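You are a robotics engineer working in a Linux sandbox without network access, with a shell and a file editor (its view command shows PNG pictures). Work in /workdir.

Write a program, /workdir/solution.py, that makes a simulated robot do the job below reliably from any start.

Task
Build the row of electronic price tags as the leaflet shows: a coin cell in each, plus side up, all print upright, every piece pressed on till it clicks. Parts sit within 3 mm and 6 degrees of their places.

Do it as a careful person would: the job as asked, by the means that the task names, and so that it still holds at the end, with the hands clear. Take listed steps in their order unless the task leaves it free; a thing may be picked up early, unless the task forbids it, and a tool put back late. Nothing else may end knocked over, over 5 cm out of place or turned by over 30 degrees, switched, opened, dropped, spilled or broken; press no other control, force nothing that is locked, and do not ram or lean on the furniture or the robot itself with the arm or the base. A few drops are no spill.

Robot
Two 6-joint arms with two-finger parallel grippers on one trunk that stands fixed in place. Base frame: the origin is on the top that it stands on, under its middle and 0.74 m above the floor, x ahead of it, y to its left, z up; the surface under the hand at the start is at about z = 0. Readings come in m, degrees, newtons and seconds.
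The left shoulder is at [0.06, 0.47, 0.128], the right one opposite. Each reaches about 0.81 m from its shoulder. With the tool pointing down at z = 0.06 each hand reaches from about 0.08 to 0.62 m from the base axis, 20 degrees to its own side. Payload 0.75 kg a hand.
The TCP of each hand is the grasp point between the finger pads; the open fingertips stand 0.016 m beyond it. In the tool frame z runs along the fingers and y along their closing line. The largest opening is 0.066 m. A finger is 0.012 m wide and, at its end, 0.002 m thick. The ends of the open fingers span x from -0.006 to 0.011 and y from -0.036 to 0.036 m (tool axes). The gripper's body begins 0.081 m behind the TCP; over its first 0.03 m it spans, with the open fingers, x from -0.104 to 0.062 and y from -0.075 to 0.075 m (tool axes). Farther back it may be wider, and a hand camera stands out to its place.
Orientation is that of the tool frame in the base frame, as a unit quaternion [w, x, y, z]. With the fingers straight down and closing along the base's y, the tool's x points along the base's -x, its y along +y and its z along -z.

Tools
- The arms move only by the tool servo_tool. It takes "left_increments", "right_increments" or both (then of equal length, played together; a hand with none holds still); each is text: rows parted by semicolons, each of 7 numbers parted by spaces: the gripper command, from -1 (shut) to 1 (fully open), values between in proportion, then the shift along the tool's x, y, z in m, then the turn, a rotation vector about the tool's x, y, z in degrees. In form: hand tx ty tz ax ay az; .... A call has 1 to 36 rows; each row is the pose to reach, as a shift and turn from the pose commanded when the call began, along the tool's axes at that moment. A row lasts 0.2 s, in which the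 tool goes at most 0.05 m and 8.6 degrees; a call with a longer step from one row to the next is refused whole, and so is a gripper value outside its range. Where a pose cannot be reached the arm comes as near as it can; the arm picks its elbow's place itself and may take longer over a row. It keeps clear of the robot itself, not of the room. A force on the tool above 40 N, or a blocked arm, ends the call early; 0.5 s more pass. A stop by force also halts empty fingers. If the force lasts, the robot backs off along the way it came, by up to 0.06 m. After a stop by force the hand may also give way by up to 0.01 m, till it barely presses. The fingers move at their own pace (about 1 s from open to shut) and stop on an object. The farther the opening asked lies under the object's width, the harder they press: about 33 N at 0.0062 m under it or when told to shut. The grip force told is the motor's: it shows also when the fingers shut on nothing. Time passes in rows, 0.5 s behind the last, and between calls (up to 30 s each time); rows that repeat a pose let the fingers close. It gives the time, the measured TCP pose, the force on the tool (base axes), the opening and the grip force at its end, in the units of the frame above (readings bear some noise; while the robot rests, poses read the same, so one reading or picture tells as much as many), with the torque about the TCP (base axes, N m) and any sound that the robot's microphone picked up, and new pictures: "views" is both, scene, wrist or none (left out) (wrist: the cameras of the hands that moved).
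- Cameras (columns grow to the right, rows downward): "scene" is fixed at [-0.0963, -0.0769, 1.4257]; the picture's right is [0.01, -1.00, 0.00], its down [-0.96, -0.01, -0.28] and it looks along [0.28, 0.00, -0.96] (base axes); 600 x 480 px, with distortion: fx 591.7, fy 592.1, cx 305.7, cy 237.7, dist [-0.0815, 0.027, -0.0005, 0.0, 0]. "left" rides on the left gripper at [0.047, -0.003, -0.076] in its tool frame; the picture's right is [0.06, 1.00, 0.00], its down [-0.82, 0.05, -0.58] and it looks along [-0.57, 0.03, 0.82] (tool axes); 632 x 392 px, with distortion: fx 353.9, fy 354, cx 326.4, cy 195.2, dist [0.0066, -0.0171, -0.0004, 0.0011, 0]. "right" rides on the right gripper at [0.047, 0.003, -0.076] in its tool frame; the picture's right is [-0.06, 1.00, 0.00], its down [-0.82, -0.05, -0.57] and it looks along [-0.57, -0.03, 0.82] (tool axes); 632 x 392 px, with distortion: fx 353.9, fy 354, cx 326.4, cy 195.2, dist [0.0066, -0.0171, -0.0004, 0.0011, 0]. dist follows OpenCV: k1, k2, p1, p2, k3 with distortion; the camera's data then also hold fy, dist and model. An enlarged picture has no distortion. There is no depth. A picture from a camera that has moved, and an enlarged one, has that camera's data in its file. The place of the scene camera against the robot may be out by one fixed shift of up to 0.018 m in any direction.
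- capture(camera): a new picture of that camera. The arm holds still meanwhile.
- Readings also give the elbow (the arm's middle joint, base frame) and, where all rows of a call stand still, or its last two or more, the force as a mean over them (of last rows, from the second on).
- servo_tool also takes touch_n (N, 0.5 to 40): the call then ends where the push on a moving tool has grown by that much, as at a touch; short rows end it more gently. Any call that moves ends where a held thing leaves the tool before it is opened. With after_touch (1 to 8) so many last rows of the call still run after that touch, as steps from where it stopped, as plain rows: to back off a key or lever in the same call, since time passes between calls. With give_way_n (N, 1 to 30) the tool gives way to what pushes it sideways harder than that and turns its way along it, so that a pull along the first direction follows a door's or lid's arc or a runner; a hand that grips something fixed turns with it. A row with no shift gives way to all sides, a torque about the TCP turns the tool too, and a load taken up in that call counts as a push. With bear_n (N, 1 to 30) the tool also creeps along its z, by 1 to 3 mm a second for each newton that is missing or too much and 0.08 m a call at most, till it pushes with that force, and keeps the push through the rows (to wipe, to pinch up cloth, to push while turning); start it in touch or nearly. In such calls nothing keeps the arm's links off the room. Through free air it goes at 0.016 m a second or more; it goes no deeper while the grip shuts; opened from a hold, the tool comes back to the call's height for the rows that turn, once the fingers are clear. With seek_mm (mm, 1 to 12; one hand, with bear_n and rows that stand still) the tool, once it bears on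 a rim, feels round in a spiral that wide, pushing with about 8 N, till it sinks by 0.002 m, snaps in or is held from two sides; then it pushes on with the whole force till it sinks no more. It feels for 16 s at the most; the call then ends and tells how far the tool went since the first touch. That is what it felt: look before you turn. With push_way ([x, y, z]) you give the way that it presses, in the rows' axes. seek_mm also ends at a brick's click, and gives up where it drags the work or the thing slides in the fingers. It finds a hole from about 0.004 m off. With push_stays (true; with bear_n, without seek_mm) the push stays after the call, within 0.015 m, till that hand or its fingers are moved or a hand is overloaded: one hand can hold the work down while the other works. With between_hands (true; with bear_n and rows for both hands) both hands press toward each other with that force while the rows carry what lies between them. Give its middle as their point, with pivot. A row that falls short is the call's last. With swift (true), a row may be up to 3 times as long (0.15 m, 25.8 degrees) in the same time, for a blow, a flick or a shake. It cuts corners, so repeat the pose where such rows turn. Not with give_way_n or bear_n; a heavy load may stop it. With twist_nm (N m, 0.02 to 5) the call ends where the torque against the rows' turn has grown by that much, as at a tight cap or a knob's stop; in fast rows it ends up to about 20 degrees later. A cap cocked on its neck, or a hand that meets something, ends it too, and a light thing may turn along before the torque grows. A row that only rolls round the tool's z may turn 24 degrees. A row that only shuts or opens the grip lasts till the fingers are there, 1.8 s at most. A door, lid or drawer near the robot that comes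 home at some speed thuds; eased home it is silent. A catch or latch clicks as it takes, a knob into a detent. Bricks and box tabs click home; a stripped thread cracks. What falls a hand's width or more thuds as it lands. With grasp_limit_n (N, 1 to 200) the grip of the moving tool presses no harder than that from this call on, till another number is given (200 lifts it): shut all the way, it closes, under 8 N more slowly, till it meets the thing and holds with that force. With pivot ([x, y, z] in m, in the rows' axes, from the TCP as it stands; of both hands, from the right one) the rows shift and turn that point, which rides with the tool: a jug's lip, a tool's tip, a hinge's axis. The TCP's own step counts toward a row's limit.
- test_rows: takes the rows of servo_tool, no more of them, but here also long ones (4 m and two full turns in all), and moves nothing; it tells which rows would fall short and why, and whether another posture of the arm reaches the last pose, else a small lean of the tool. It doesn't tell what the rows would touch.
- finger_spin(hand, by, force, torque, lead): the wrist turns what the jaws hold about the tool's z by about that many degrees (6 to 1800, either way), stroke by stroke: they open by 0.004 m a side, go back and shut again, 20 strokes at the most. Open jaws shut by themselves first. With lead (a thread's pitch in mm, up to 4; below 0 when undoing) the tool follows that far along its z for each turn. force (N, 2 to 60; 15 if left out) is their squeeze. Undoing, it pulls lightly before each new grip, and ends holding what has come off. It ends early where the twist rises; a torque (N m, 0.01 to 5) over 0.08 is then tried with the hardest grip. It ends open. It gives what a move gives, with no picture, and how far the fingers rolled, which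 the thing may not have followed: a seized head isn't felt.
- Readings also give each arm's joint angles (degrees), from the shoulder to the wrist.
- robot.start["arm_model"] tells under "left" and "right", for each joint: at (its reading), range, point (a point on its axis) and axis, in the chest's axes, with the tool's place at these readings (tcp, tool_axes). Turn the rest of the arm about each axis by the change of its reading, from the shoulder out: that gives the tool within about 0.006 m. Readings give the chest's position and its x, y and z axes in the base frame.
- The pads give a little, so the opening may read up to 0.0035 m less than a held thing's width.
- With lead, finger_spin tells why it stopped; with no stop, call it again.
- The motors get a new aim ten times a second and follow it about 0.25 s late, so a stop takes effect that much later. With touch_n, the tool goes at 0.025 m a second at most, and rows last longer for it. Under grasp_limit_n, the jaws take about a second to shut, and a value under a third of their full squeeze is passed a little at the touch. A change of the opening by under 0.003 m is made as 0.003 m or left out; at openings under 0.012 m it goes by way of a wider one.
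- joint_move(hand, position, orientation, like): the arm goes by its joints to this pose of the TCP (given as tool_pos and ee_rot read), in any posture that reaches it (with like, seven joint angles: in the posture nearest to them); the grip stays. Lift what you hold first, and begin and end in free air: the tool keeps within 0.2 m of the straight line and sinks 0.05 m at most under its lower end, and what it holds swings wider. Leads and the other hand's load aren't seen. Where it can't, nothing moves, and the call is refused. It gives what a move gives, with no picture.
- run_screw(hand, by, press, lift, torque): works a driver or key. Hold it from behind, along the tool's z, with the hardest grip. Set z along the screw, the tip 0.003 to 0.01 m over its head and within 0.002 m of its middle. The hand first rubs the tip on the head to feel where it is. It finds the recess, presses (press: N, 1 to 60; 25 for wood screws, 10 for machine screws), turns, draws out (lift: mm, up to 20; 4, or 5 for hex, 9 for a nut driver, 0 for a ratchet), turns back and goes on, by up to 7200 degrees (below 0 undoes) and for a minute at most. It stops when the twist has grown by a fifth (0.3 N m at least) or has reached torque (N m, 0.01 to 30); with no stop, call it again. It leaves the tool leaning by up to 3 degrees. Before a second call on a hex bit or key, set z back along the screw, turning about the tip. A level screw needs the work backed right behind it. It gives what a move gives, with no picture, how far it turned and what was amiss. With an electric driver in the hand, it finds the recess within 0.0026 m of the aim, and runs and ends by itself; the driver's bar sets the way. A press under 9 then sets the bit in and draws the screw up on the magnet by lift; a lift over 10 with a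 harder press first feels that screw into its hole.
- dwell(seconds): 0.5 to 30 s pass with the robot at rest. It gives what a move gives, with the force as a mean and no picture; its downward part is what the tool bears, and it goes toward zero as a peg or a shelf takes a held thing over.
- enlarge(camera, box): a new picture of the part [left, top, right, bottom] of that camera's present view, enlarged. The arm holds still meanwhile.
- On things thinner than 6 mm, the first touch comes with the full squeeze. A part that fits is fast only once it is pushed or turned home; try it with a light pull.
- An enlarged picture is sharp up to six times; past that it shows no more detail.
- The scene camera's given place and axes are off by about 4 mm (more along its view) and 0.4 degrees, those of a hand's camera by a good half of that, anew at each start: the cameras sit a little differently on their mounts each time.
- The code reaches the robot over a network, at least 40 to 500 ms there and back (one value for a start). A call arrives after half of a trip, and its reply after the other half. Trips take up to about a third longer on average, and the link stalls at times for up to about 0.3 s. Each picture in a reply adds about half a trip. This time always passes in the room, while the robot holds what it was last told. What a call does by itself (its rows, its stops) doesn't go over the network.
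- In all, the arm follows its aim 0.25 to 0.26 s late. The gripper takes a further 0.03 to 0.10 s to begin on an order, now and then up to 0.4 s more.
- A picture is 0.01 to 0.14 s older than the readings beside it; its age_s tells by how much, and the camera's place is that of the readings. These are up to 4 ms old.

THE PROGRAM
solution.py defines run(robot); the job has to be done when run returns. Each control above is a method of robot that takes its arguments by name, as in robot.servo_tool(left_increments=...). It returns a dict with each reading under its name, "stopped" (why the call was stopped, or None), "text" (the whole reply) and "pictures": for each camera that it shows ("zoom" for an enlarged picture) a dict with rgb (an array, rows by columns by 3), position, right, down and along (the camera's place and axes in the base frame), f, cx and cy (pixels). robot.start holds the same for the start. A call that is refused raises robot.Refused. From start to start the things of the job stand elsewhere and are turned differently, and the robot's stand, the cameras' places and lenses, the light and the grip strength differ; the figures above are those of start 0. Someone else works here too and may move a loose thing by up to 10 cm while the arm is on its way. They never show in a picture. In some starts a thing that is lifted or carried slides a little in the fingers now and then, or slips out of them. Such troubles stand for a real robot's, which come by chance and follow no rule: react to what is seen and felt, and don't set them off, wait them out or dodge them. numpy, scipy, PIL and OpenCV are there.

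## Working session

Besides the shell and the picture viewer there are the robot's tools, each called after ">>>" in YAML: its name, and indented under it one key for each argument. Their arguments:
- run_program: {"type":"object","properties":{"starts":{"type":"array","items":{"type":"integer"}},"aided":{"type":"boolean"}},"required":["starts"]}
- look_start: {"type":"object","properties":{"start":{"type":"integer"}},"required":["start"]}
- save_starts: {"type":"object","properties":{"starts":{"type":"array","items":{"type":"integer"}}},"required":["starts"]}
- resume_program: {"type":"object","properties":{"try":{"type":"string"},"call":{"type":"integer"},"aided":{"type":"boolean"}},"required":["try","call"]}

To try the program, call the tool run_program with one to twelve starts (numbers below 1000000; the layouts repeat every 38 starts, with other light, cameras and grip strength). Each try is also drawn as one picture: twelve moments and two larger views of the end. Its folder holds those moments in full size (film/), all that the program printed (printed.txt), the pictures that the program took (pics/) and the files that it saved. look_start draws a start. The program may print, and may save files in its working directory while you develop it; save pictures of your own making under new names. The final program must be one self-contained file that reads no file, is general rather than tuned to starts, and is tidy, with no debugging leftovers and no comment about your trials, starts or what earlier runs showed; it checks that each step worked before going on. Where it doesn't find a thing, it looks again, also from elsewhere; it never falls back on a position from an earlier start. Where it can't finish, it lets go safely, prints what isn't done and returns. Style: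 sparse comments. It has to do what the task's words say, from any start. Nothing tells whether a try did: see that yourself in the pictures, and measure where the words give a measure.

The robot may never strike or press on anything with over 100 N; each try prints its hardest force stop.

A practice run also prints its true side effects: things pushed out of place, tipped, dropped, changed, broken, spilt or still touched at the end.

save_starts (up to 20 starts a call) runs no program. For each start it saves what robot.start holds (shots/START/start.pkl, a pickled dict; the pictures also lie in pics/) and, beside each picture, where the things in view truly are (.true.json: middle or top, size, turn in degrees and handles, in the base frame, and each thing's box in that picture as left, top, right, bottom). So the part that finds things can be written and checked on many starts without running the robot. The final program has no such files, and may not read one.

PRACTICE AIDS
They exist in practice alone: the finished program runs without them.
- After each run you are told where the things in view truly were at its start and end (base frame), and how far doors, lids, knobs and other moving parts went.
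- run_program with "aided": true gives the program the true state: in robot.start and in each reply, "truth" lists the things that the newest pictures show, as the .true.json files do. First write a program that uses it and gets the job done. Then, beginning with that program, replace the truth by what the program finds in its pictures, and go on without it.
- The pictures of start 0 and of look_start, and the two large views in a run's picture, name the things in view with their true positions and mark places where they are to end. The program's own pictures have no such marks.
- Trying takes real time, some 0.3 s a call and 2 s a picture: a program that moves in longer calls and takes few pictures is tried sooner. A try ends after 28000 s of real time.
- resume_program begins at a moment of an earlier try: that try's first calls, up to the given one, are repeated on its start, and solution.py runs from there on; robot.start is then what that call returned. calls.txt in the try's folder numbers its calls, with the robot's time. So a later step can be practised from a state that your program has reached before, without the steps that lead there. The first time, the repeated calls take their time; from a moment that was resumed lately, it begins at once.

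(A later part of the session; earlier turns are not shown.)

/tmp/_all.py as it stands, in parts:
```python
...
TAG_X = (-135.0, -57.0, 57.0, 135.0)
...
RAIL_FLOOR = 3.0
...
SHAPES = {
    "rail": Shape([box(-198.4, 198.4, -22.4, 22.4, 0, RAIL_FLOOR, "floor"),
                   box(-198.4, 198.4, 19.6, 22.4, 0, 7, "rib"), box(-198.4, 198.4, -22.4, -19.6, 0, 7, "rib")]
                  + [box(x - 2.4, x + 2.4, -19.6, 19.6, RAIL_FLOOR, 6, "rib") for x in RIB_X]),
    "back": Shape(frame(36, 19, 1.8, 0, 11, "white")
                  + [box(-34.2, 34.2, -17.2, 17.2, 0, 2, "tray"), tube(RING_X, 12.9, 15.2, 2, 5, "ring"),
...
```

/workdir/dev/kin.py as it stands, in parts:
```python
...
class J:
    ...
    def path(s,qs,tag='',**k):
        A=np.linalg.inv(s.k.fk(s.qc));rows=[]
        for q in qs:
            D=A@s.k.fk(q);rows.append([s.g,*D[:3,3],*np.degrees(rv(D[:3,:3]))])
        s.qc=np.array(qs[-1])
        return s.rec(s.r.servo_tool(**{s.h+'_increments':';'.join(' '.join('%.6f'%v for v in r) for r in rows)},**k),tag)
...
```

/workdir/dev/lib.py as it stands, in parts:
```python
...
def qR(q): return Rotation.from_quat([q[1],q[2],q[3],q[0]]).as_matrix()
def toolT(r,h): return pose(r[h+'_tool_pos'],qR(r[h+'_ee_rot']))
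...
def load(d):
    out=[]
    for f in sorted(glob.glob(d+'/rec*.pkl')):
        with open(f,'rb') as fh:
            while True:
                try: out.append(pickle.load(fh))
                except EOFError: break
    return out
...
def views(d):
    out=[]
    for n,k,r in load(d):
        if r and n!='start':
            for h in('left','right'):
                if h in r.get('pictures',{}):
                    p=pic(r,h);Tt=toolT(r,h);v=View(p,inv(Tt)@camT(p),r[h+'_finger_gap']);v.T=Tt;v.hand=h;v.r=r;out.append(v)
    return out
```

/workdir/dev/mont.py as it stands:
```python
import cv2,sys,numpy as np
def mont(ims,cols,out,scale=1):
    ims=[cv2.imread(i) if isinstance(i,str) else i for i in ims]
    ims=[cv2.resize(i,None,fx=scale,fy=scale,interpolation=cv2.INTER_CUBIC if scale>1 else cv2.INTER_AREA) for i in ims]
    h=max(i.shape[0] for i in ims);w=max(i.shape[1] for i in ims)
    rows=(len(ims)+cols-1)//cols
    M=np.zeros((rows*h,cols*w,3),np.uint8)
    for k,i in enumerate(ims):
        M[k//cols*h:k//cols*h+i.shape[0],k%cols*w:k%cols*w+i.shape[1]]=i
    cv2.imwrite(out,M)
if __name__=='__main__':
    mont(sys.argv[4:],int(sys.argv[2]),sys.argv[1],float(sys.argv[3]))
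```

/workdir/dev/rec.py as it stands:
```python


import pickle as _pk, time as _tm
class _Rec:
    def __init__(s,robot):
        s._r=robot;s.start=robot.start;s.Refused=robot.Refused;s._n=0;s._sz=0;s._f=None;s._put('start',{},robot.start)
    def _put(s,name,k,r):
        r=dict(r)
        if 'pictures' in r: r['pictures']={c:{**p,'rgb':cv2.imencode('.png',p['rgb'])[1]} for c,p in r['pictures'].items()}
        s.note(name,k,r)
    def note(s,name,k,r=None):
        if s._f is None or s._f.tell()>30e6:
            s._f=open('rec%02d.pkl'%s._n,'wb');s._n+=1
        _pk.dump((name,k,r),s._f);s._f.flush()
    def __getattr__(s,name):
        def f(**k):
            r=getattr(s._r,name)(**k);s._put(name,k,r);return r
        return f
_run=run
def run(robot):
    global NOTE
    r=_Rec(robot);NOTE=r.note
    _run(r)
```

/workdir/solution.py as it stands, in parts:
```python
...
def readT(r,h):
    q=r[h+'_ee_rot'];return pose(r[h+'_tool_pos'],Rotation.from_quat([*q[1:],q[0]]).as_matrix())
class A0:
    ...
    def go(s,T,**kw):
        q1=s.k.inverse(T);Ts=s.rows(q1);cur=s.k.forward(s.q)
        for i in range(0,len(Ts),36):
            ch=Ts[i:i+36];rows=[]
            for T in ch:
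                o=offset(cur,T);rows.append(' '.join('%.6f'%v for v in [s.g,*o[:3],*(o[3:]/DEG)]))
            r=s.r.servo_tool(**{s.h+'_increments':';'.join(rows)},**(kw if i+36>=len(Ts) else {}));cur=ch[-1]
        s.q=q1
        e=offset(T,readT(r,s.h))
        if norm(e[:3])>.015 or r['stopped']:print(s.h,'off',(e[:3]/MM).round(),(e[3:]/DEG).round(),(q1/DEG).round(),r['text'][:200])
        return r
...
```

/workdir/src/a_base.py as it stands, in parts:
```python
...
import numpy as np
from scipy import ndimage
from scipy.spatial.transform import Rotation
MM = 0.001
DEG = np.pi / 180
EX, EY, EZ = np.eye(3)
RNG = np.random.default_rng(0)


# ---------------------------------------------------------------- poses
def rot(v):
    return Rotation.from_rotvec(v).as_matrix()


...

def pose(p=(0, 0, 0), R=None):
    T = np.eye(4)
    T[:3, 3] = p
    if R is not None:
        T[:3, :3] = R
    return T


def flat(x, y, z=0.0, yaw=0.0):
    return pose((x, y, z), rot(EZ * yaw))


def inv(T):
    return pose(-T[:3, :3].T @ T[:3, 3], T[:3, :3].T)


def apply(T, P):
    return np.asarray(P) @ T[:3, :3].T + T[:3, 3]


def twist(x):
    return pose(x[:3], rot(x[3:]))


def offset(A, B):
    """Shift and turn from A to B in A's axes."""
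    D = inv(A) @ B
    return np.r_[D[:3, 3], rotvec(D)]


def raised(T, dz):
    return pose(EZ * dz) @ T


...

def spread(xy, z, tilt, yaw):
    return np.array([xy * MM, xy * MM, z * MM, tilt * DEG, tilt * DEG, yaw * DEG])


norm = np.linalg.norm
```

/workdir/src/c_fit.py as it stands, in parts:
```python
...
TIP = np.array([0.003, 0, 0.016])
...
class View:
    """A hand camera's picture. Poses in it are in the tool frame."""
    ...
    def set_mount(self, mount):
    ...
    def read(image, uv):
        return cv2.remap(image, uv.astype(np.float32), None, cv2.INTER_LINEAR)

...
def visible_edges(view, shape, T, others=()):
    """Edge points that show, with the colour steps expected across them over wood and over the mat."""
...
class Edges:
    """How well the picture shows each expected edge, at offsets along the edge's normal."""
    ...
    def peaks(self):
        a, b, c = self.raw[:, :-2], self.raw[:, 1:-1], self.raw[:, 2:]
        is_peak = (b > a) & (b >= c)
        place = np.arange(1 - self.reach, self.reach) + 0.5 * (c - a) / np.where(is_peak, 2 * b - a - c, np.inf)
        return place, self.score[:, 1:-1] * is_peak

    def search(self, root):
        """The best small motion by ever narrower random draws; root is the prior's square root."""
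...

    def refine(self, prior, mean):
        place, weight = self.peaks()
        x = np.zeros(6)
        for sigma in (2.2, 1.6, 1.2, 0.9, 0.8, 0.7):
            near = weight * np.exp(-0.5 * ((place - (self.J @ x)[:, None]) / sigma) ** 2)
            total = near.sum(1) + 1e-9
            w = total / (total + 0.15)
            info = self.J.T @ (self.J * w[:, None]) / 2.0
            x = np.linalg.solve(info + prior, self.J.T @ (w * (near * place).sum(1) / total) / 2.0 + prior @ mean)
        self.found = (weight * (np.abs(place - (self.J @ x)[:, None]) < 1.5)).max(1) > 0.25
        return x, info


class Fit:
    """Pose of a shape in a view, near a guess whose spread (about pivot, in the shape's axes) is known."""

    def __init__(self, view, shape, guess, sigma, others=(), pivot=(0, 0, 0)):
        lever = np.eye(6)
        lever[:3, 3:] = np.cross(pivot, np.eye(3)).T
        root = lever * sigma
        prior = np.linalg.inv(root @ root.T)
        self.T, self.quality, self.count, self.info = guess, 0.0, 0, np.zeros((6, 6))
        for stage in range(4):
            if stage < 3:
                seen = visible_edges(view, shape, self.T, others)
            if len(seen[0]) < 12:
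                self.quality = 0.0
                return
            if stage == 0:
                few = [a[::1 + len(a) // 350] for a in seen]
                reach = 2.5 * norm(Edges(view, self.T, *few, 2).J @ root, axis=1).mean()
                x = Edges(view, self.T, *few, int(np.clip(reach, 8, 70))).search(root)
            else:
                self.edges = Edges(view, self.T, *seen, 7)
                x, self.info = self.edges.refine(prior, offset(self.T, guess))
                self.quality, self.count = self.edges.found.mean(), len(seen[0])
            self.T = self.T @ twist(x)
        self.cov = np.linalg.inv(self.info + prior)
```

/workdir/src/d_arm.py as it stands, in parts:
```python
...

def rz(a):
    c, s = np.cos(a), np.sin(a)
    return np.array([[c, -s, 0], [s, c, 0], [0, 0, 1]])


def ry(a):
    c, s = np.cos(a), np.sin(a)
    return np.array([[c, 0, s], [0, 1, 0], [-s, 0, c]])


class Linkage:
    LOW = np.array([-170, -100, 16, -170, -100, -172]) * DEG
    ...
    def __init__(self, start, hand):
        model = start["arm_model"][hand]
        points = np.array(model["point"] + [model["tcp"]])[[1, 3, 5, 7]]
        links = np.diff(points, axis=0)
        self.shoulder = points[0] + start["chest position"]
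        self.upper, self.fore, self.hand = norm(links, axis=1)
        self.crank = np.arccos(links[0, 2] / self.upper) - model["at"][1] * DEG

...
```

```bash
cd /workdir; python3 - <<'E'
s=open('src/a_base.py').read()
s=s.replace('''def pose(p=(0, 0, 0), R=None):''','''def rz(a):
    c, s = np.cos(a), np.sin(a)
    return np.array([[c, -s, 0], [s, c, 0], [0, 0, 1]])


def ry(a):
    c, s = np.cos(a), np.sin(a)
    return np.array([[c, 0, s], [0, 1, 0], [-s, 0, c]])


def pose(p=(0, 0, 0), R=None):''')
s=s.replace("rot(EZ * yaw))","rz(yaw))")
s=s.replace('''def raised(T, dz):''','''def adjoint(T):
    """Maps a small motion in T's own axes to one in the outer axes."""
    A = np.zeros((6, 6))
    A[:3, :3] = A[3:, 3:] = T[:3, :3]
    A[:3, 3:] = np.cross(T[:3, 3], T[:3, :3].T).T
    return A


def raised(T, dz):''')
s=s.replace('''def spread(xy, z, tilt, yaw):
    return np.array([xy * MM, xy * MM, z * MM, tilt * DEG, tilt * DEG, yaw * DEG])


norm = np.linalg.norm
''','''def spread(xy, z, tilt, yaw):
    """Covariance of a pose from deviations in mm and degrees."""
    return np.diag([xy * MM, xy * MM, z * MM, tilt * DEG, tilt * DEG, yaw * DEG]) ** 2
''')
s=s.replace('RNG = np.random.default_rng(0)\n','RNG = np.random.default_rng(0)\nnorm = np.linalg.norm\n')
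s=s.replace('from scipy import ndimage','from scipy import linalg, ndimage')
open('src/a_base.py','w').write(s)
s=open('src/c_fit.py').read()
i=s.index('    def refine(self, prior, mean):')
s=s[:i]+'''    def refine(self, prior, mean):
        place, weight = self.peaks()
        x = np.zeros(6)
        for sigma in (2.2, 1.6, 1.2, 0.9, 0.8, 0.7):
            near = weight * np.exp(-0.5 * ((place - (self.J @ x)[:, None]) / sigma) ** 2)
            total = near.sum(1) + 1e-9
            w = total / (total + 0.15) / 2.0
            info, pull = self.J.T @ (self.J * w[:, None]), self.J.T @ (w * (near * place).sum(1) / total)
            x = np.linalg.solve(info + prior, pull + prior @ mean)
        self.found = (weight * (np.abs(place - (self.J @ x)[:, None]) < 1.5)).max(1) > 0.25
        return x, info, pull - info @ x


class Fit:
    """Pose of a shape in a view, near a guess of known covariance."""

    def __init__(self, view, shape, guess, cov, others=()):
        root, prior = np.linalg.cholesky(cov), np.linalg.inv(cov)
        self.T, self.quality, self.count = guess, 0.0, 0
        for stage in range(4):
            if stage < 3:
                seen = visible_edges(view, shape, self.T, others)
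            if len(seen[0]) < 12:
                self.quality = 0.0
                return
            if stage == 0:
                few = [a[::1 + len(a) // 350] for a in seen]
                reach = 2.5 * norm(Edges(view, self.T, *few, 2).J @ root, axis=1).mean()
                x = Edges(view, self.T, *few, int(np.clip(reach, 8, 70))).search(root)
            else:
                self.edges = Edges(view, self.T, *seen, 7)
                x, info, pull = self.edges.refine(prior, offset(self.T, guess))
                self.quality, self.count = self.edges.found.mean(), len(seen[0])
            self.T = self.T @ twist(x)
        self.middle = seen[0].mean(0)
        self.cov = np.linalg.inv(info + np.linalg.inv(spread(50, 50, 50, 50)))
        self.rest = self.cov @ pull
'''
open('src/c_fit.py','w').write(s)
E
cat > src/d_belief.py <<'E'


# ---------------------------------------------------------------- what is known of the things and the arms

class Belief:
    """One Kalman filter over the arms' own errors and the poses of all things."""

    def __init__(self):
        self.P, self.members = np.zeros((0, 0)), []

    def add(self, member, cov):
        member.index = np.arange(len(self.P), len(self.P) + len(cov))
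        self.P = linalg.block_diag(self.P, cov)
        self.members.append(member)

    def rows(self, *blocks):
        H = np.zeros((6, len(self.P)))
        for index, block in blocks:
            H[:, index] += block
        return H

    def spread(self, H):
        return H @ self.P @ H.T

    def assign(self, index, H, noise):
        """The errors at index become H times all errors, plus noise."""
        cross = H @ self.P
        self.P[index], self.P[:, index] = cross, cross.T
        self.P[np.ix_(index, index)] = cross @ H.T + noise

    def loosen(self, index, noise):
        self.P[np.ix_(index, index)] += noise

    def surprise(self, H, residual, noise):
        return residual @ np.linalg.solve(self.spread(H) + noise, residual)

    def update(self, H, residual, noise):
        cross = self.P @ H.T
        gain = np.linalg.solve(H @ cross + noise, cross.T).T
        self.P -= gain @ cross.T
        self.P = (self.P + self.P.T) / 2
        step = gain @ residual
        for member in self.members:
            member.correct(step[member.index])


class Thing:
    """T is in the base frame, or in the frame of its carrier: an arm's tool or another thing."""

    def __init__(self, belief, kind, T, cov, carrier=None):
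        self.belief, self.kind, self.shape, self.T, self.carrier = belief, kind, SHAPES[kind], T, carrier
        belief.add(self, cov)

    def correct(self, step):
        self.T = self.T @ twist(step)

    @property
    def pose(self):
        return self.T if self.carrier is None else self.carrier.pose @ self.T

    def slopes(self):
        H = self.belief.rows((self.index, np.eye(6)))
        return H if self.carrier is None else H + adjoint(inv(self.T)) @ self.carrier.slopes()

    def seen_from(self, other):
        G = inv(other.pose) @ self.pose
        return G, self.slopes() - adjoint(inv(G)) @ other.slopes()

    def hand_over(self, carrier, noise):
        self.T, H = (self.pose, self.slopes()) if carrier is None else self.seen_from(carrier)
        self.carrier = carrier
        self.belief.assign(self.index, H, noise)

    def reset(self, T, cov, carrier=None):
        self.T, self.carrier = T, carrier
        self.belief.assign(self.index, self.belief.rows(), cov)
E
rm src/d_arm.py
cat > src/e_arm.py <<'E'


# ---------------------------------------------------------------- the arms

class Linkage:
    LOW = np.array([-170, -100, 16, -170, -100, -172]) * DEG
    HIGH = np.array([170, 68, 175, 170, 123, 172]) * DEG

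    def __init__(self, start, hand):
        model = start["arm_model"][hand]
        points = np.array(model["point"] + [model["tcp"]])[[1, 3, 5, 7]]
        links = np.diff(points, axis=0)
        self.shoulder = points[0] + start["chest position"]
        self.upper, self.fore, self.hand = norm(links, axis=1)
        self.crank = np.arccos(links[0, 2] / self.upper) - model["at"][1] * DEG

    def chain(self, q):
        """Tool pose, and a point and the direction of each joint's axis."""
        waist = rz(q[0])
        forearm = waist @ ry(q[1] + q[2])
        rolled = forearm @ rz(q[3])
        R = rolled @ ry(q[4]) @ rz(q[5])
        elbow = self.shoulder + waist @ ry(q[1] + self.crank)[:, 2] * self.upper
        wrist = elbow + forearm[:, 2] * self.fore
        return (pose(wrist + R[:, 2] * self.hand, R), np.array([self.shoulder] * 2 + [elbow] + [wrist] * 3),
                np.array([EZ, waist[:, 1], waist[:, 1], forearm[:, 2], rolled[:, 1], R[:, 2]]))

    def forward(self, q):
        return self.chain(q)[0]

    def jacobian(self, q):
        """Motion of the tool in its own axes for each joint."""
        T, points, axes = self.chain(q)
        return np.c_[np.cross(axes, T[:3, 3] - points) @ T[:3, :3], axes @ T[:3, :3]].T

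    def inverse(self, T):
        w = T[:3, 3] - T[:3, 2] * self.hand - self.shoulder
        d, a, b = norm(w), self.upper, self.fore
        bend = np.arccos(np.clip((d * d - a * a - b * b) / (2 * a * b), -1, 1))
        lift = np.arctan2(np.hypot(w[0], w[1]), w[2]) - np.arctan2(b * np.sin(bend), a + b * np.cos(bend))
        waist = np.arctan2(w[1], w[0])
        W = (rz(waist) @ ry(lift + bend)).T @ T[:3, :3]
        return np.array([waist, lift - self.crank, bend + self.crank, np.arctan2(W[1, 2], W[0, 2]),
                         np.arccos(np.clip(W[2, 2], -1, 1)), np.arctan2(W[2, 1], -W[2, 0])])

    def sweep(self, q0, q1):
        """Joint rows between two postures, with the TCP on an arc round the shoulder."""
        ends = [self.forward(q)[:3, 3] - self.shoulder for q in (q0, q1)]
        a, b = (np.array([np.arctan2(p[1], p[0]), np.hypot(p[0], p[1]), p[2]]) for p in ends)
        count = int(max(norm(ends[1] - ends[0]) / 0.03, np.abs(q1 - q0).sum() / (8 * DEG))) + 1
        rows = []
        for t in np.linspace(0, 1, count + 1)[1:]:
            T, (turn, reach, height) = self.forward(q0 + (q1 - q0) * t), a + (b - a) * t
            T[:3, 3] = self.shoulder + rz(turn) @ (reach, 0, height)
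            rows.append(self.inverse(T))
        return rows


class Arm:
    """Its errors are fixed joint offsets, play that changes as it moves, and the camera's seat."""
    OFFSET = np.array([1.0, 0.8, 0.8, 2.0, 1.5, 3.0]) * DEG
    PLAY = np.array([0.2, 0.2, 0.25, 0.3, 0.3, 0.3]) * DEG
    FRICTION = np.array([0.3, 0.75, 0.4, 0.25, 0.3, 0.3]) * DEG

    def __init__(self, robot, hand, belief):
        self.robot, self.hand, self.belief = robot, hand, belief
        self.side = 1 if hand == "left" else -1
        self.link = Linkage(robot.start, hand)
        self.offsets, self.play, self.q = np.zeros(6), np.zeros(6), None
        self.held = None
        picture = robot.start["pictures"][hand]
        axes = Rotation.from_matrix(np.c_[picture["right"], picture["down"], picture["along"]]).as_matrix()
        self.mount = inv(self.read_pose(robot.start)) @ pose(picture["position"], axes)
        seat = adjoint(self.mount) @ spread(1.5, 1.5, 0.2, 0.2) @ adjoint(self.mount).T
        belief.add(self, linalg.block_diag(np.diag(self.OFFSET ** 2), np.diag(self.PLAY ** 2), seat))
        self.note(robot.start)
        self.aim, self.grip = self.q, 1.0
        self.sag, self.way = np.zeros(6), np.zeros(6)

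    def correct(self, step):
        self.offsets, self.play = self.offsets + step[:6], self.play + step[6:12]
        self.mount = twist(step[12:]) @ self.mount

    @property
    def error(self):
        return self.offsets + self.play

    @property
    def pose(self):
        return self.link.forward(self.q + self.error)

    def slopes(self):
        J = self.link.jacobian(self.q + self.error)
        return self.belief.rows((self.index[:6], J), (self.index[6:12], J))

    def read_pose(self, reply):
        turn = Rotation.from_quat(np.roll(reply[self.hand + "_ee_rot"], -1))
        return pose(reply[self.hand + "_tool_pos"], turn.as_matrix())

    def note(self, reply):
        q = self.link.inverse(self.read_pose(reply))
        if self.q is not None:
            moved = np.abs(q - self.q)
            keep = np.exp(-(moved + 0.05 * moved.sum()) / (12 * DEG))
            self.play = self.play * keep
            index = self.index[6:12]
            self.belief.assign(index, self.belief.rows((index, np.diag(keep))), np.diag(self.PLAY ** 2 * (1 - keep ** 2)))
        self.q, self.reply, self.gap = q, reply, reply[self.hand + "_finger_gap"]

    def servo(self, aims, grip=None, **options):
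        """Plays rows of commanded joint angles; False if it was stopped."""
        self.grip = self.grip if grip is None else grip
        for first in range(0, len(aims), 36):
            chunk, start = aims[first:first + 36], self.link.forward(self.aim)
            rows = [np.r_[self.grip, offset(start, self.link.forward(q)) / np.repeat([1, DEG], 3)] for q in chunk]
            text = ";".join(" ".join(f"{v:.6f}" for v in row) for row in rows)
            self.note(self.robot.servo_tool(**{self.hand + "_increments": text}, **options))
            if self.reply["stopped"]:
                self.aim, self.way = self.q, np.zeros(6)
                return False
            self.aim = chunk[-1]
        return True

    def follow(self, path, grip=None, **options):
        """Moves along rows of joint readings, leading each joint by its friction."""
        aims, last, way, before = [], self.q, self.way, self.q
        for q in path:
            moves = np.abs(q - last) > 0.04 * DEG
            way, last = np.where(moves, np.sign(q - last), way), np.where(moves, q, last)
            aims.append(q - self.sag + self.FRICTION * way)
        self.way = way
        if not self.servo(self.subdivided(aims), grip, **options):
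            return False
        moved = (self.q - before) * way > 0.08 * DEG
        self.sag = np.where(moved, self.q - self.aim + self.FRICTION * way, self.sag)
        return True

    def subdivided(self, aims):
        rows, last = [], self.aim
        for q in aims:
            step = offset(self.link.forward(last), self.link.forward(q))
            count = int(max(norm(step[:3]) / 0.045, norm(step[3:]) / (8 * DEG))) + 1
            rows += list(np.linspace(last, q, count + 1)[1:])
            last = q
        return rows

    def joints_for(self, T):
        return self.link.inverse(T) - self.error

    def straight(self, T, step=0.02, **options):
        start = self.pose
        change = offset(start, T)
        count = int(max(norm(change[:3]) / step, norm(change[3:]) / (5 * DEG))) + 1
        return self.follow([self.joints_for(start @ twist(change * t)) for t in np.linspace(0, 1, count + 1)[1:]], **options)

    def settle(self, T, within=0.4 * MM, tries=5):
        for _ in range(tries):
            miss = offset(T, self.pose)
            if norm(miss[:3]) < within and norm(miss[3:]) < within / 0.06:
                return True
            self.straight(T)
        return False

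    def view(self):
        reply = self.robot.capture(camera=self.hand)
        return View(reply["pictures"][self.hand], self.mount, self.gap)
E
cat > dev/x1.py <<'E'
KIND={'tag rail':'rail','coin cell':'cell','end stop':'stop','tag back':'back','sale flag':'flag','noodle sauce tag front':'orange','pickled greens tag front':'green','stock powder tag front':'red','table salt tag front':'black'}
def trueT(t): return flat(t['centre'][0],t['centre'][1],t['foot_top_z'][0],t['yaw']*DEG)
def show(x): return np.r_[x[:3]/MM,x[3:]/DEG].round(1)
np.set_printoptions(suppress=True,linewidth=200)
LOG=open('log.txt','w')
def log(*a): print(*a,file=LOG,flush=True)
def observe(B,arm,things):
    v=arm.view();out={}
    for t in things:
        G,H=t.seen_from(arm);H=H-adjoint(inv(G))@B.rows((arm.index[12:],np.eye(6)))
        v.set_mount(arm.mount)
        others=[(o.shape,inv(arm.pose)@o.pose) for o in things if o is not t and o.kind!='rail' and norm(o.pose[:3,3]-arm.pose[:3,3])<.1]
        f=Fit(v,t.shape,G,B.spread(H)*2+spread(.7,.7,.7,.7),others)
        if f.quality>.55 and f.count>40:
            ray=f.middle-apply(inv(f.T),arm.mount[:3,3]);far=norm(ray)
            N=spread(.15,.15,.3,.15);N[:3,:3]+=np.outer(ray,ray)*(far/354/min(t.shape.size[:2].max(),.07))**2
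            r=offset(G,f.T)+f.rest;s=B.surprise(H,r,f.cov+N)
            log('   see',t.kind,'q%.2f n%d'%(f.quality,f.count),show(offset(G,f.T)),'s%.0f'%s)
            B.update(H,r,(f.cov+N)*max(1,s/15));out[t]=f
    return out
def travel(a,T,z=.09):
    cur=a.pose
    if cur[2,3]<z-.015:a.straight(raised(cur,z-cur[2,3]))
    a.follow(a.link.sweep(a.q,a.joints_for(raised(T,max(0,z-T[2,3])))))
    if T[2,3]<z:a.straight(T)
def gripT(top,flip,dx=0):
    return pose((dx,0,top),rz(np.pi*flip)@ry(np.pi))@pose(-TIP)
def say(a,tag):
    t=a.reply['text'];keep=[l for l in t.split('\n') if not l.startswith(('left_','right_','chest','time','left joints','right joints'))]
    log(tag,'t=%.1f'%a.reply['time_s'],'F',a.reply[a.hand+'_force'],'gap',a.gap,a.reply[a.hand+'_grasp_force'],a.reply['stopped'],'|',' / '.join(keep)[:600])
def setup(robot):
    B=Belief();arms={h:Arm(robot,h,B) for h in('left','right')}
    things=[Thing(B,KIND[t['name']],trueT(t),spread(.5,.3,.3+t['tilt'],.4)) for t in robot.start['truth'] if t['name'] in KIND]
    for h,a in arms.items():
        a.straight(raised(a.pose,max(0,.25-a.pose[2,3])))
        T=pose([.28,a.side*.45,.25],ry(np.pi));q=Rotation.from_matrix(T[:3,:3]).as_quat()
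        a.note(robot.joint_move(hand=h,position=list(T[:3,3]),orientation=[q[3],*q[:3]]));a.aim=a.link.inverse(T)
        a.sag=np.array([0,1.1,.5,0,0,0])*DEG
    return B,arms,things
def best_flip(a,f):
    return min((0,1),key=lambda k:abs(a.link.inverse(f(k))[5]))
def pick(B,a,things,t,G):
    travel(a,raised(t.pose@G,.06));observe(B,a,things)
    a.straight(raised(t.pose@G,.02));observe(B,a,things)
    a.settle(raised(t.pose@G,.015));log('miss',show(offset(raised(t.pose@G,.015),a.pose)))
    a.straight(t.pose@G,step=.004);log('down miss',show(offset(t.pose@G,a.pose)));observe(B,a,things)
    log('down miss',show(offset(t.pose@G,a.pose)))
    a.settle(t.pose@G,within=.7*MM);log('miss',show(offset(t.pose@G,a.pose)))
    a.servo([a.aim],grip=-1);say(a,'shut')
    t.hand_over(a,spread(1.5,.7,2,2));a.held=t
    a.straight(raised(a.pose,.04));observe(B,a,things);log('held',show(offset(inv(G),t.T)))
def over(B,a,things,t,base,seat,h):
    goal=lambda h:base.pose@raised(seat,h)@inv(t.T)
    travel(a,goal(.04));observe(B,a,things)
    for i in range(3):
        a.settle(goal(h));observe(B,a,things);m=offset(goal(h),a.pose);log('over',show(offset(base.pose@seat,t.pose)))
    return goal
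def run(robot):
    B,arms,things=setup(robot);a=arms['left']
    rail=[t for t in things if t.kind=='rail'][0]
    backs=[t for t in things if t.kind=='back']
    for slot,t in zip((0,1),(backs[2],backs[3])):
        seat=flat(TAG_X[slot]*MM,0,RAIL_FLOOR*MM)
        k=best_flip(a,lambda k:t.pose@gripT(.005,k));G=gripT(.005,k,(2*k-1)*.006)
        pick(B,a,things,t,G)
        goal=over(B,a,things,t,rail,seat,.009)
        for h in(.005,.002,0,-.003):
            a.straight(goal(h),step=.002);say(a,'h%.3f'%h);observe(B,a,things);log('at',show(offset(rail.pose@seat,t.pose)))
        for n in(5,10,20,30):
            a.servo([a.aim]*5,bear_n=n);say(a,'bear%d'%n);log('at',show(offset(rail.pose@seat,t.pose)),'aim-q',((a.aim-a.q)/DEG).round(1))
            observe(B,a,things);log('at',show(offset(rail.pose@seat,t.pose)))
        t.hand_over(None,spread(1,1,1,1));a.servo([a.aim],grip=.6);say(a,'open');a.straight(raised(a.pose,.04));observe(B,a,things);log('end',show(offset(rail.pose@seat,t.pose)))
        a.grip=1
E
cat > dev/build.sh <<'E'
#!/bin/bash
# build.sh [extra dev files]: concatenates src into solution.py
cd /workdir; cat src/[a-z]_*.py "$@" > solution.py; python3 -m py_compile solution.py && wc -l solution.py
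E
chmod +x dev/build.sh; dev/build.sh dev/x1.py dev/rec.py
```

```text
718 solution.py
```

>>> run_program:
  starts: [0]
  aided: true

```text
start 0: the program ran to its end; ended at 121 s after 128 calls; force stops 0; side effects: none; picture: runs/010_start0/film.png
truly, at the start (base frame, m): tag rail middle [0.383, -0.052, 0.007], turned -92.0 degrees; coin cell middle [0.261, 0.078, 0.016], turned -85.0 degrees; coin cell middle [0.266, 0.028, 0.016], turned -85.0 degrees; coin cell middle [0.27, -0.022, 0.016], turned -85.0 degrees; coin cell middle [0.274, -0.071, 0.016], turned -85.0 degrees; end stop middle [0.173, 0.005, 0.008], turned -115.0 degrees; tag back middle [0.428, 0.277, 0.006], turned -83.0 degrees; noodle sauce tag front middle [0.255, -0.454, 0.005], turned 165.0 degrees; tag back middle [0.118, 0.196, 0.006], turned 153.0 degrees; pickled greens tag front middle [0.234, -0.349, 0.005], turned 151.0 degrees; sale flag middle [0.255, -0.266, 0.008], turned 105.0 degrees; tag back middle [0.274, 0.255, 0.006], turned -49.0 degrees; stock powder tag front middle [0.446, -0.45, 0.005], turned 175.0 degrees; tag back middle [0.128, 0.31, 0.006], turned -36.0 degrees; table salt tag front middle [0.141, -0.194, 0.005], turned 8.0 degrees; end stop middle [0.287, -0.137, 0.008], turned 32.0 degrees
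truly, at the end (base frame, m): tag rail middle [0.386, -0.055, 0.007], turned -93.0 degrees; coin cell middle [0.261, 0.078, 0.016], turned -85.0 degrees; coin cell middle [0.266, 0.028, 0.016], turned -85.0 degrees; coin cell middle [0.27, -0.022, 0.016], turned -85.0 degrees; coin cell middle [0.274, -0.071, 0.016], turned -85.0 degrees; end stop middle [0.173, 0.005, 0.008], turned -115.0 degrees; tag back middle [0.428, 0.277, 0.006], turned -83.0 degrees; noodle sauce tag front middle [0.255, -0.454, 0.005], turned 165.0 degrees; tag back middle [0.118, 0.196, 0.006], turned 153.0 degrees; pickled greens tag front middle [0.234, -0.349, 0.005], turned 151.0 degrees; sale flag middle [0.255, -0.266, 0.008], turned 105.0 degrees; tag back middle [0.392, 0.08, 0.013], turned -93.0 degrees; stock powder tag front middle [0.446, -0.45, 0.005], turned 175.0 degrees; tag back middle [0.389, 0.002, 0.013], turned -93.0 degrees; table salt tag front middle [0.141, -0.194, 0.005], turned 8.0 degrees; end stop middle [0.287, -0.137, 0.008], turned 32.0 degrees
```

```bash
cd /workdir; ls runs/010_start0; grep -v "see " runs/010_start0/log.txt; grep "see " runs/010_start0/log.txt | head -40
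```

```text
calls.txt
film
film.png
log.txt
pics
printed.txt
rec00.pkl
solution.py
miss [-0.7 -2.1  2.5  0.5  0.1 -0.5]
down miss [-1.1  1.7 -1.5 -0.2  0.1  0.3]
down miss [-0.8  1.6 -1.3 -0.2  0.   0.3]
miss [ 1.4 -1.2  0.2  0.4  0.5  0. ]
shut t=22.5 F [-3.3, 2.3, 0.7] gap 0.0369 32.6 None | 
held [ 0.3 -2.6 -0.1  0.3 -0.  -0.1]
over [1.  0.2 8.9 0.5 0.  0. ]
over [-0.9 -2.1  8.5 -0.7  0.2  0.2]
over [ 0.1 -1.4  8.4 -0.2  0.1  0.6]
h0.005 t=43.9 F [1.1, -1.1, 2.8] gap 0.0369 33.2 None | 
at [ 0.4  1.6  5.8  0.1 -0.3 -0.4]
h0.002 t=45.3 F [1.9, -1.5, 2.3] gap 0.0369 33.4 None | 
at [ 0.6 -0.5  2.4 -0.1 -0.1  0.3]
h0.000 t=46.5 F [0.7, 1.3, 5.4] gap 0.0369 33.4 None | 
at [ 0.4 -0.5  1.7 -0.  -0.  -0.2]
h-0.003 t=47.9 F [-3.4, 4.5, 7.1] gap 0.0369 33.1 None | 
at [ 0.8 -0.1  1.6  0.  -0.1 -0.2]
bear5 t=49.6 F [-3.0, 2.4, 7.4] gap 0.0369 33.2 None | 
at [ 0.9  0.3  1.7  0.  -0.1 -0.2] aim-q [ 0.2 -0.3  0.3  0.1 -0.8 -0.4]
at [ 0.9  0.4  1.7  0.  -0.1 -0.1]
bear10 t=51.4 F [0.8, -0.7, 13.2] gap 0.0369 32.9 None | 
at [ 1.1  0.8  1.5  0.2 -0.3  0. ] aim-q [ 0.2 -0.2  0.2  0.1 -0.5 -0.2]
at [ 1.1  0.5  1.5  0.1 -0.2 -0. ]
bear20 t=53.2 F [-2.6, 2.3, 22.3] gap 0.0369 32.6 None | heard: snap
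at [ 1.3  0.7  0.2  0.3 -0.4 -0. ] aim-q [ 0.2 -0.2 -0.1  0.1 -0.  -0.2]
at [ 1.2  0.3  0.2  0.2 -0.3 -0. ]
bear30 t=55.0 F [-4.1, 4.7, 32.6] gap 0.0369 33.6 None | 
at [ 2.1  1.5  0.4  0.7 -0.8 -0. ] aim-q [ 0.2  0.1 -0.5  0.   0.8 -0.2]
at [ 1.5  0.6  0.3  0.5 -0.6 -0. ]
open t=57.2 F [-1.9, 2.7, -0.4] gap 0.0527 0.0 None | 
end [ 1.5  0.3  0.1 -0.3 -0.1 -0.1]
miss [-0.8 -1.7 -2.8  0.8 -1.  -0.2]
down miss [-2.8  0.1  2.4 -0.2  0.2  0.4]
down miss [-2.4  0.2  2.6 -0.2  0.1  0.4]
miss [-1.  -0.6 -3.3  0.3 -0.6 -0.1]
shut t=79.9 F [1.3, -1.2, -0.1] gap 0.0369 32.2 None | 
held [-0.1 -1.  -4.2  0.3  0.7  0.4]
over [ 0.7  1.   8.9  0.1 -0.1  0.1]
over [0.1 0.1 7.4 0.3 0.1 0. ]
over [-0.6 -1.3  5.4  0.   0.3 -0.2]
h0.005 t=105.8 F [-8.5, 11.2, 0.1] gap 0.0369 32.8 None | 
at [ 1.3 -1.7  5.9 -0.1 -0.4 -0.1]
h0.002 t=107.2 F [-8.1, 9.9, 0.4] gap 0.0369 32.8 None | 
at [ 0.7  1.7  3.8  0.5 -0.1 -0.1]
h0.000 t=108.6 F [-4.6, 7.1, 4.1] gap 0.0369 33.5 None | 
at [ 0.4 -0.1  1.2 -0.3 -0.2  0.1]
h-0.003 t=110.0 F [6.3, -8.0, 10.6] gap 0.0369 33.0 None | 
at [ 0.5 -0.1  1.1  0.2 -0.  -0. ]
bear5 t=111.9 F [-0.1, 1.8, 6.9] gap 0.0369 32.8 None | 
at [ 0.6 -0.4  1.2  0.2 -0.  -0.2] aim-q [-0.4 -1.1 -2.6  0.2  3.5 -0.1]
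at [ 0.6 -0.3  1.2  0.2 -0.  -0.1]
bear10 t=113.7 F [5.9, -5.4, 12.7] gap 0.0369 32.8 None | 
at [ 1.1  0.4  1.1  0.5 -0.2 -0.1] aim-q [-0.4 -0.9 -2.9  0.   4.   0.1]
at [ 1.   0.2  1.   0.5 -0.2 -0. ]
bear20 t=115.5 F [2.0, -0.9, 20.9] gap 0.0369 32.5 None | heard: snap
at [ 1.2  0.5 -0.2  0.8 -0.4  0. ] aim-q [-0.4 -0.7 -3.6 -0.   4.8  0.2]
at [ 1.1  0.2 -0.2  0.7 -0.4  0. ]
bear30 t=117.3 F [-3.8, 6.7, 30.1] gap 0.0369 32.8 None | 
at [ 2.2  1.1 -1.6  1.1 -0.9  0. ] aim-q [-0.4 -0.3 -4.6 -0.   6.1  0.2]
at [ 1.9  0.4 -1.5  1.  -0.8  0. ]
open t=119.4 F [0.4, -0.9, 0.3] gap 0.0527 0.1 None | left hand out of reach, approached as far as the arm can: row 1 (row 1: the arm can't take that pose from this posture; short by 0.0 m and 3.0 degrees)
end [ 2.   0.5 -1.   0.3 -0.7 -0.2]
   see rail q0.78 n499 [ 9.5 -2.1 -8.8  0.4 -0.8 -1.8] s8
   see back q0.83 n572 [-2.9 -2.2  3.7 -0.2  0.4  0.6] s3
   see rail q0.86 n140 [-1.6 -0.3 -0.5 -0.5  0.6  0.4] s7
   see back q0.77 n616 [1.4 0.  0.6 0.1 0.4 0. ] s4
   see back q0.77 n615 [ 0.4  0.2  0.1  0.1  0.2 -0. ] s1
   see rail q0.77 n335 [-0.8 -2.5 -0.3 -0.1  0.1 -0.3] s1
   see back q0.73 n555 [-0.1 -4.   0.1 -0.1  0.2 -0. ] s6
   see rail q0.93 n315 [-2.8  0.1  1.2  0.1  1.1  0.5] s6
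   see back q0.72 n555 [-0.  -0.   0.2  0.4 -0.   0.1] s1
   see rail q0.91 n317 [-1.6  0.   0.4  0.3  0.4  0.1] s2
   see back q0.74 n560 [-0.1 -0.   0.1  0.1  0.   0.1] s0
   see rail q0.95 n294 [0.5 0.  0.2 0.2 0.2 0.1] s1
   see back q0.74 n558 [-0.  -0.   0.  -0.1  0.   0. ] s0
   see rail q0.92 n308 [-0.7  0.2  0.2  0.3  0.2  0.1] s1
   see back q0.73 n560 [-0.  -0.   0.  -0.1  0.   0. ] s0
   see rail q0.92 n305 [-0.5 -0.1  0.   0.4 -0.  -0. ] s1
   see back q0.75 n560 [-0.  0. -0. -0. -0.  0.] s0
   see rail q0.93 n285 [-0.1  0.2  0.3  0.1 -0.1  0.1] s1
   see back q0.73 n560 [-0. -0.  0. -0.  0. -0.] s0
   see rail q0.94 n278 [-0.2 -0.1  0.1  0.2 -0.1 -0. ] s1
   see back q0.74 n562 [ 0. -0. -0. -0. -0. -0.] s0
   see rail q0.91 n299 [-0.1  0.   0.1  0.2 -0.1  0. ] s0
   see back q0.75 n562 [ 0.  -0.  -0.1 -0.  -0.1  0. ] s0
   see rail q0.92 n271 [-0.1 -0.1  0.   0.3 -0.1 -0. ] s1
   see back q0.76 n562 [ 0.   0.  -0.1  0.  -0.   0. ] s0
   see rail q0.91 n276 [ 0.   0.5  0.2  0.3 -0.1  0.1] s2
   see back q0.74 n562 [ 0.  -0.  -0.1  0.  -0.   0. ] s0
   see rail q0.93 n308 [ 0.6  0.5 -0.4  0.2 -0.  -0.1] s3
   see back q0.78 n561 [ 0.  -0.  -0.2 -0.1  0.2 -0. ] s1
   see rail q0.94 n303 [ 1.3  1.1 -0.2  0.3 -0.  -0.2] s8
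   see back q0.77 n560 [ 0.  -0.1 -0.2 -0.2  0.5 -0.1] s4
   see rail q0.96 n439 [ 1.4  0.2 -0.3 -0.2  0.3 -0.2] s4
   see back q0.79 n614 [ 0.1 -0.2 -0.2 -0.9  0.6 -0. ] s1
   see back q0.75 n103 [-1.5  1.5 -2.4  0.1  0.4  0.3] s5
   see back q0.85 n543 [ 0.7 -0.7 -0.8 -0.2 -0.8 -0.6] s4
   see back q0.81 n603 [1.4 0.  0.2 0.2 0.4 0.2] s4
   see back q0.79 n615 [ 0.5 -0.2 -0.2 -0.   0.2  0. ] s1
   see back q0.79 n580 [-0.4 -3.  -0.4 -0.   0.3  0.1] s3
   see rail q0.93 n301 [-0.6  0.8  1.2  0.1  0.5 -0.1] s2
   see back q0.74 n581 [0.  0.  0.1 0.6 0.1 0.1] s1
```

```bash
cd /workdir; cat >> dev/lib.py <<'E'
def aims(d,h):
    L=load(d);k=Linkage(L[0][2],h);cur=toolT(L[0][2],h);q0=k.inverse(cur)
    for n,kw,r in L:
        if n=='joint_move' and kw['hand']==h: cur=pose(kw['position'],qR(kw['orientation']));q0=k.inverse(toolT(r,h))
        if n=='servo_tool' and h+'_increments' in kw:
            rows=np.array([[float(x) for x in row.split()] for row in kw[h+'_increments'].split(';')])
            a0=k.inverse(cur);cur=cur@twist(rows[-1,1:]*np.repeat([1,DEG],3));q=k.inverse(toolT(r,h))
            yield dict(a0=a0,a=k.inverse(cur),q0=q0,q=q,rows=rows,kw=kw,r=r)
            q0=q
            if r['stopped']:cur=toolT(r,h)
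E
python3 - <<'E'
import sys;sys.path.insert(0,'dev')
from lib import *
f=lambda x:' '.join('%6.2f'%v for v in x/DEG)
for i,m in enumerate(aims('runs/010_start0','left')):
    if i<45:print('%2d'%len(m['rows']),'da',f(m['a']-m['a0']),'| dq',f(m['q']-m['q0']),'| lag',f(m['q']-m['a']))
E
```

```text
 3 da  -0.00   6.69 -19.86   0.00  13.82   0.00 | dq  -0.01   4.63 -16.37  -0.10  11.80   0.07 | lag  -0.01  -2.06   3.50  -0.10  -2.03   0.07
15 da -40.21  21.19  11.58   0.00 -33.52   9.39 | dq -39.88  20.31  12.11   0.13 -33.89   9.19 | lag   0.00   0.09   0.50   0.14  -0.16  -0.53
 1 da   0.90   1.15   0.55  -0.25  -1.37   0.23 | dq   0.78   0.95   0.53  -0.34  -1.35   0.59 | lag  -0.12  -0.10   0.49   0.05  -0.14  -0.17
 3 da  -1.24   5.54   3.74   0.55  -8.96   0.51 | dq  -0.86   5.78   3.51   0.43  -8.92   0.43 | lag   0.26   0.14   0.26  -0.08  -0.10  -0.26
 1 da   0.80   0.51   0.18  -0.91  -0.49   0.04 | dq   0.46   0.80   0.11  -0.81  -0.54   0.21 | lag  -0.08   0.43   0.19   0.02  -0.15  -0.09
 1 da  -0.85  -1.80   0.06   0.91   0.65  -0.76 | dq  -0.44  -0.71   0.03   0.85   0.55  -0.46 | lag   0.34   1.52   0.16  -0.04  -0.25   0.21
 1 da   0.78   1.90   0.00  -0.94  -1.10   0.90 | dq   0.04   0.68   0.05  -0.75  -0.82   0.00 | lag  -0.41   0.30   0.21   0.14   0.02  -0.69
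 1 da   0.00  -1.78   0.00   0.81   0.92   0.00 | dq   0.03  -0.89   0.05   0.85   0.72   0.41 | lag  -0.38   1.20   0.25   0.19  -0.18  -0.28
 1 da   0.00   2.10  -0.80  -1.04  -1.00  -0.71 | dq   0.06   1.08  -0.08  -1.24  -0.75  -0.22 | lag  -0.32   0.18   0.97  -0.01   0.07   0.21
 4 da   0.00   1.58   1.85   1.20  -2.77   0.71 | dq   0.22   1.58   0.69   1.01  -2.35   0.33 | lag  -0.11   0.18  -0.19  -0.20   0.49  -0.17
 1 da  -0.76   0.05   0.26  -0.76  -0.30  -0.86 | dq  -0.33   0.07   0.30  -0.35  -0.34  -0.45 | lag   0.33   0.20  -0.15   0.20   0.45   0.23
 1 da   0.76  -0.00  -0.04   0.59   0.04   0.79 | dq   0.12   0.00   0.15   0.35  -0.18   0.25 | lag  -0.31   0.20   0.03  -0.04   0.24  -0.31
 1 da   0.04  -0.00  -0.98  -0.76   0.82  -0.66 | dq   0.35   0.00  -0.08  -0.76   0.60   0.09 | lag  -0.00   0.21   0.94  -0.04   0.02   0.44
 1 da  -0.91  -0.00   0.00   1.00  -0.98   0.00 | dq  -0.68   0.01  -0.00   1.07  -0.82  -0.48 | lag   0.23   0.22   0.94   0.02   0.18  -0.05
 1 da   0.97  -0.00   0.00  -1.07   1.04   0.94 | dq   0.41   0.03  -0.14  -1.07   0.92   0.72 | lag  -0.34   0.25   0.80   0.03   0.05  -0.26
 1 da   0.00   0.00   0.00   0.00   0.00   0.00 | dq   0.01  -0.05  -0.07  -0.04  -0.14   0.03 | lag  -0.33   0.21   0.73  -0.01  -0.09  -0.23
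 3 da   0.01  -6.63  -3.20   0.51   8.15  -0.65 | dq   0.27  -5.70  -3.01   0.13   8.24  -0.13 | lag  -0.06   1.14   0.92  -0.39   0.01   0.29
 2 da   0.00  -2.75  -2.65   0.02   5.40  -0.04 | dq   0.13  -2.77  -2.45  -0.02   5.34  -0.00 | lag   0.07   1.11   1.11  -0.43  -0.05   0.32
20 da  -5.06  38.83 -54.56  -0.01  17.37  39.77 | dq  -4.84  38.01 -54.24   0.48  17.17  38.93 | lag   0.30   0.30   1.43   0.06  -0.25  -0.51
 1 da   1.01   0.46   3.09  -0.95  -4.18   0.21 | dq   0.47   0.81   1.41  -0.77  -3.40   0.59 | lag  -0.24   0.65  -0.24   0.24   0.53  -0.14
 2 da  -0.78   1.68   3.11   1.10  -3.84  -1.59 | dq  -0.28   1.54   3.42   0.67  -4.36  -1.01 | lag   0.26   0.51   0.07  -0.18   0.01   0.44
 1 da   0.70   0.15  -1.12  -0.58   1.05   0.04 | dq   0.08   0.41  -0.59  -0.18   1.20  -0.35 | lag  -0.36   0.77   0.59   0.22   0.16   0.05
 1 da  -0.00  -1.76   1.07   0.60  -1.37   1.00 | dq   0.17  -0.14   0.24   0.20  -1.35   0.75 | lag  -0.20   2.38  -0.23  -0.18   0.18  -0.19
 1 da  -0.75  -0.11   0.03  -0.60   1.17  -0.95 | dq  -0.15  -0.21  -0.02  -0.41   1.01  -0.18 | lag   0.40   2.28  -0.28   0.01   0.03   0.58
 1 da   0.00   1.60   0.00   0.80  -1.06  -0.17 | dq  -0.24  -0.11   0.33   0.87  -0.75  -0.68 | lag   0.16   0.58   0.04   0.09   0.33   0.06
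 1 da   0.84  -0.11  -0.98  -0.93   1.04   0.99 | dq   0.48   0.02  -0.02  -0.98   0.42   0.81 | lag  -0.19   0.71   1.00   0.03  -0.29  -0.12
 1 da  -0.85   0.00  -0.00   1.05   0.01  -1.01 | dq  -0.44   0.04  -0.49   0.84   0.50  -0.71 | lag   0.22   0.75   0.50  -0.18   0.19   0.17
 1 da   0.79   0.00   1.14  -0.80  -1.09   0.91 | dq   0.29   0.05   0.41  -0.45  -0.94   0.60 | lag  -0.27   0.79  -0.22   0.16   0.34  -0.14
 1 da  -0.71   0.00  -0.88   0.65   1.04  -0.88 | dq  -0.16  -0.10   0.24   0.48  -0.00  -0.32 | lag   0.27   0.70   0.89  -0.01  -0.69   0.42
 1 da   0.66   0.00  -0.00  -0.83  -0.00   0.64 | dq   0.04   0.17  -0.42  -0.65   1.02  -0.07 | lag  -0.34   0.87   0.48   0.17   0.32  -0.29
 1 da  -0.67  -1.60   0.87   0.88  -1.20  -0.13 | dq   0.03  -0.28   0.48   0.55  -1.31   0.25 | lag   0.35   2.18   0.08  -0.16   0.21   0.09
 1 da  -0.00   1.69  -1.21  -0.67   1.29  -0.86 | dq  -0.07   0.07  -0.18  -0.16   0.67  -0.59 | lag   0.27   0.56   1.11   0.35  -0.40   0.36
 1 da   0.00   0.00  -0.23  -0.02   0.01   0.94 | dq   0.01   0.11  -0.47  -0.48   0.34   0.25 | lag   0.29   0.66   0.87  -0.11  -0.07  -0.33
 1 da   0.00   0.02   1.04   0.96  -0.94   0.09 | dq  -0.07   0.04   0.21   1.00  -0.66   0.34 | lag   0.22   0.68   0.04  -0.08   0.21  -0.08
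 1 da   0.60   0.00   0.03  -1.04   0.91  -0.84 | dq  -0.05  -0.03   0.15  -0.53   0.44  -0.93 | lag  -0.43   0.65   0.15   0.43  -0.27  -0.16
 2 da  -0.02   0.22   0.26   0.61  -1.35   1.20 | dq   0.22   0.18   0.24   0.04  -0.99   1.25 | lag  -0.19   0.61   0.13  -0.13   0.08  -0.11
 3 da  -0.75   0.23   0.35   0.07  -0.28  -1.23 | dq  -0.17   0.16   0.39  -0.02  -0.32  -0.97 | lag   0.39   0.53   0.17  -0.22   0.04   0.15
 2 da   0.03   0.19   0.13  -0.02  -0.30   0.89 | dq  -0.03   0.03   0.09   0.12  -0.12   0.41 | lag   0.33   0.37   0.13  -0.08   0.23  -0.33
 3 da   0.59   0.20   0.29   0.03  -0.66  -0.71 | dq  -0.01   0.03  -0.03   0.01  -0.11  -0.01 | lag  -0.27   0.19  -0.20  -0.10   0.77   0.37
 5 da   0.00   0.00   0.00   0.00   0.00   0.00 | dq   0.03   0.06  -0.13   0.00   0.07   0.03 | lag  -0.24   0.25  -0.32  -0.10   0.84   0.39
 5 da   0.00   0.00   0.00   0.00   0.00   0.00 | dq   0.02  -0.06   0.15   0.01  -0.32  -0.15 | lag  -0.23   0.19  -0.17  -0.08   0.52   0.24
 5 da   0.00   0.00   0.00   0.00   0.00   0.00 | dq  -0.01  -0.02   0.29   0.01  -0.51  -0.02 | lag  -0.24   0.17   0.12  -0.07   0.02   0.23
 5 da   0.00   0.00   0.00   0.00   0.00   0.00 | dq   0.01  -0.23   0.40   0.04  -0.85  -0.00 | lag  -0.23  -0.06   0.52  -0.03  -0.84   0.22
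 1 da   0.00   0.00   0.00   0.00   0.00   0.00 | dq   0.01   0.06  -0.23   0.12   0.29   0.13 | lag  -0.22   0.00   0.29   0.09  -0.55   0.35
 3 da  -0.01  -4.66  -4.00   0.17   5.27   0.06 | dq   0.02  -1.01  -1.47   0.12   2.49  -0.33 | lag  -0.19   3.65   2.82   0.03  -3.33  -0.04
```

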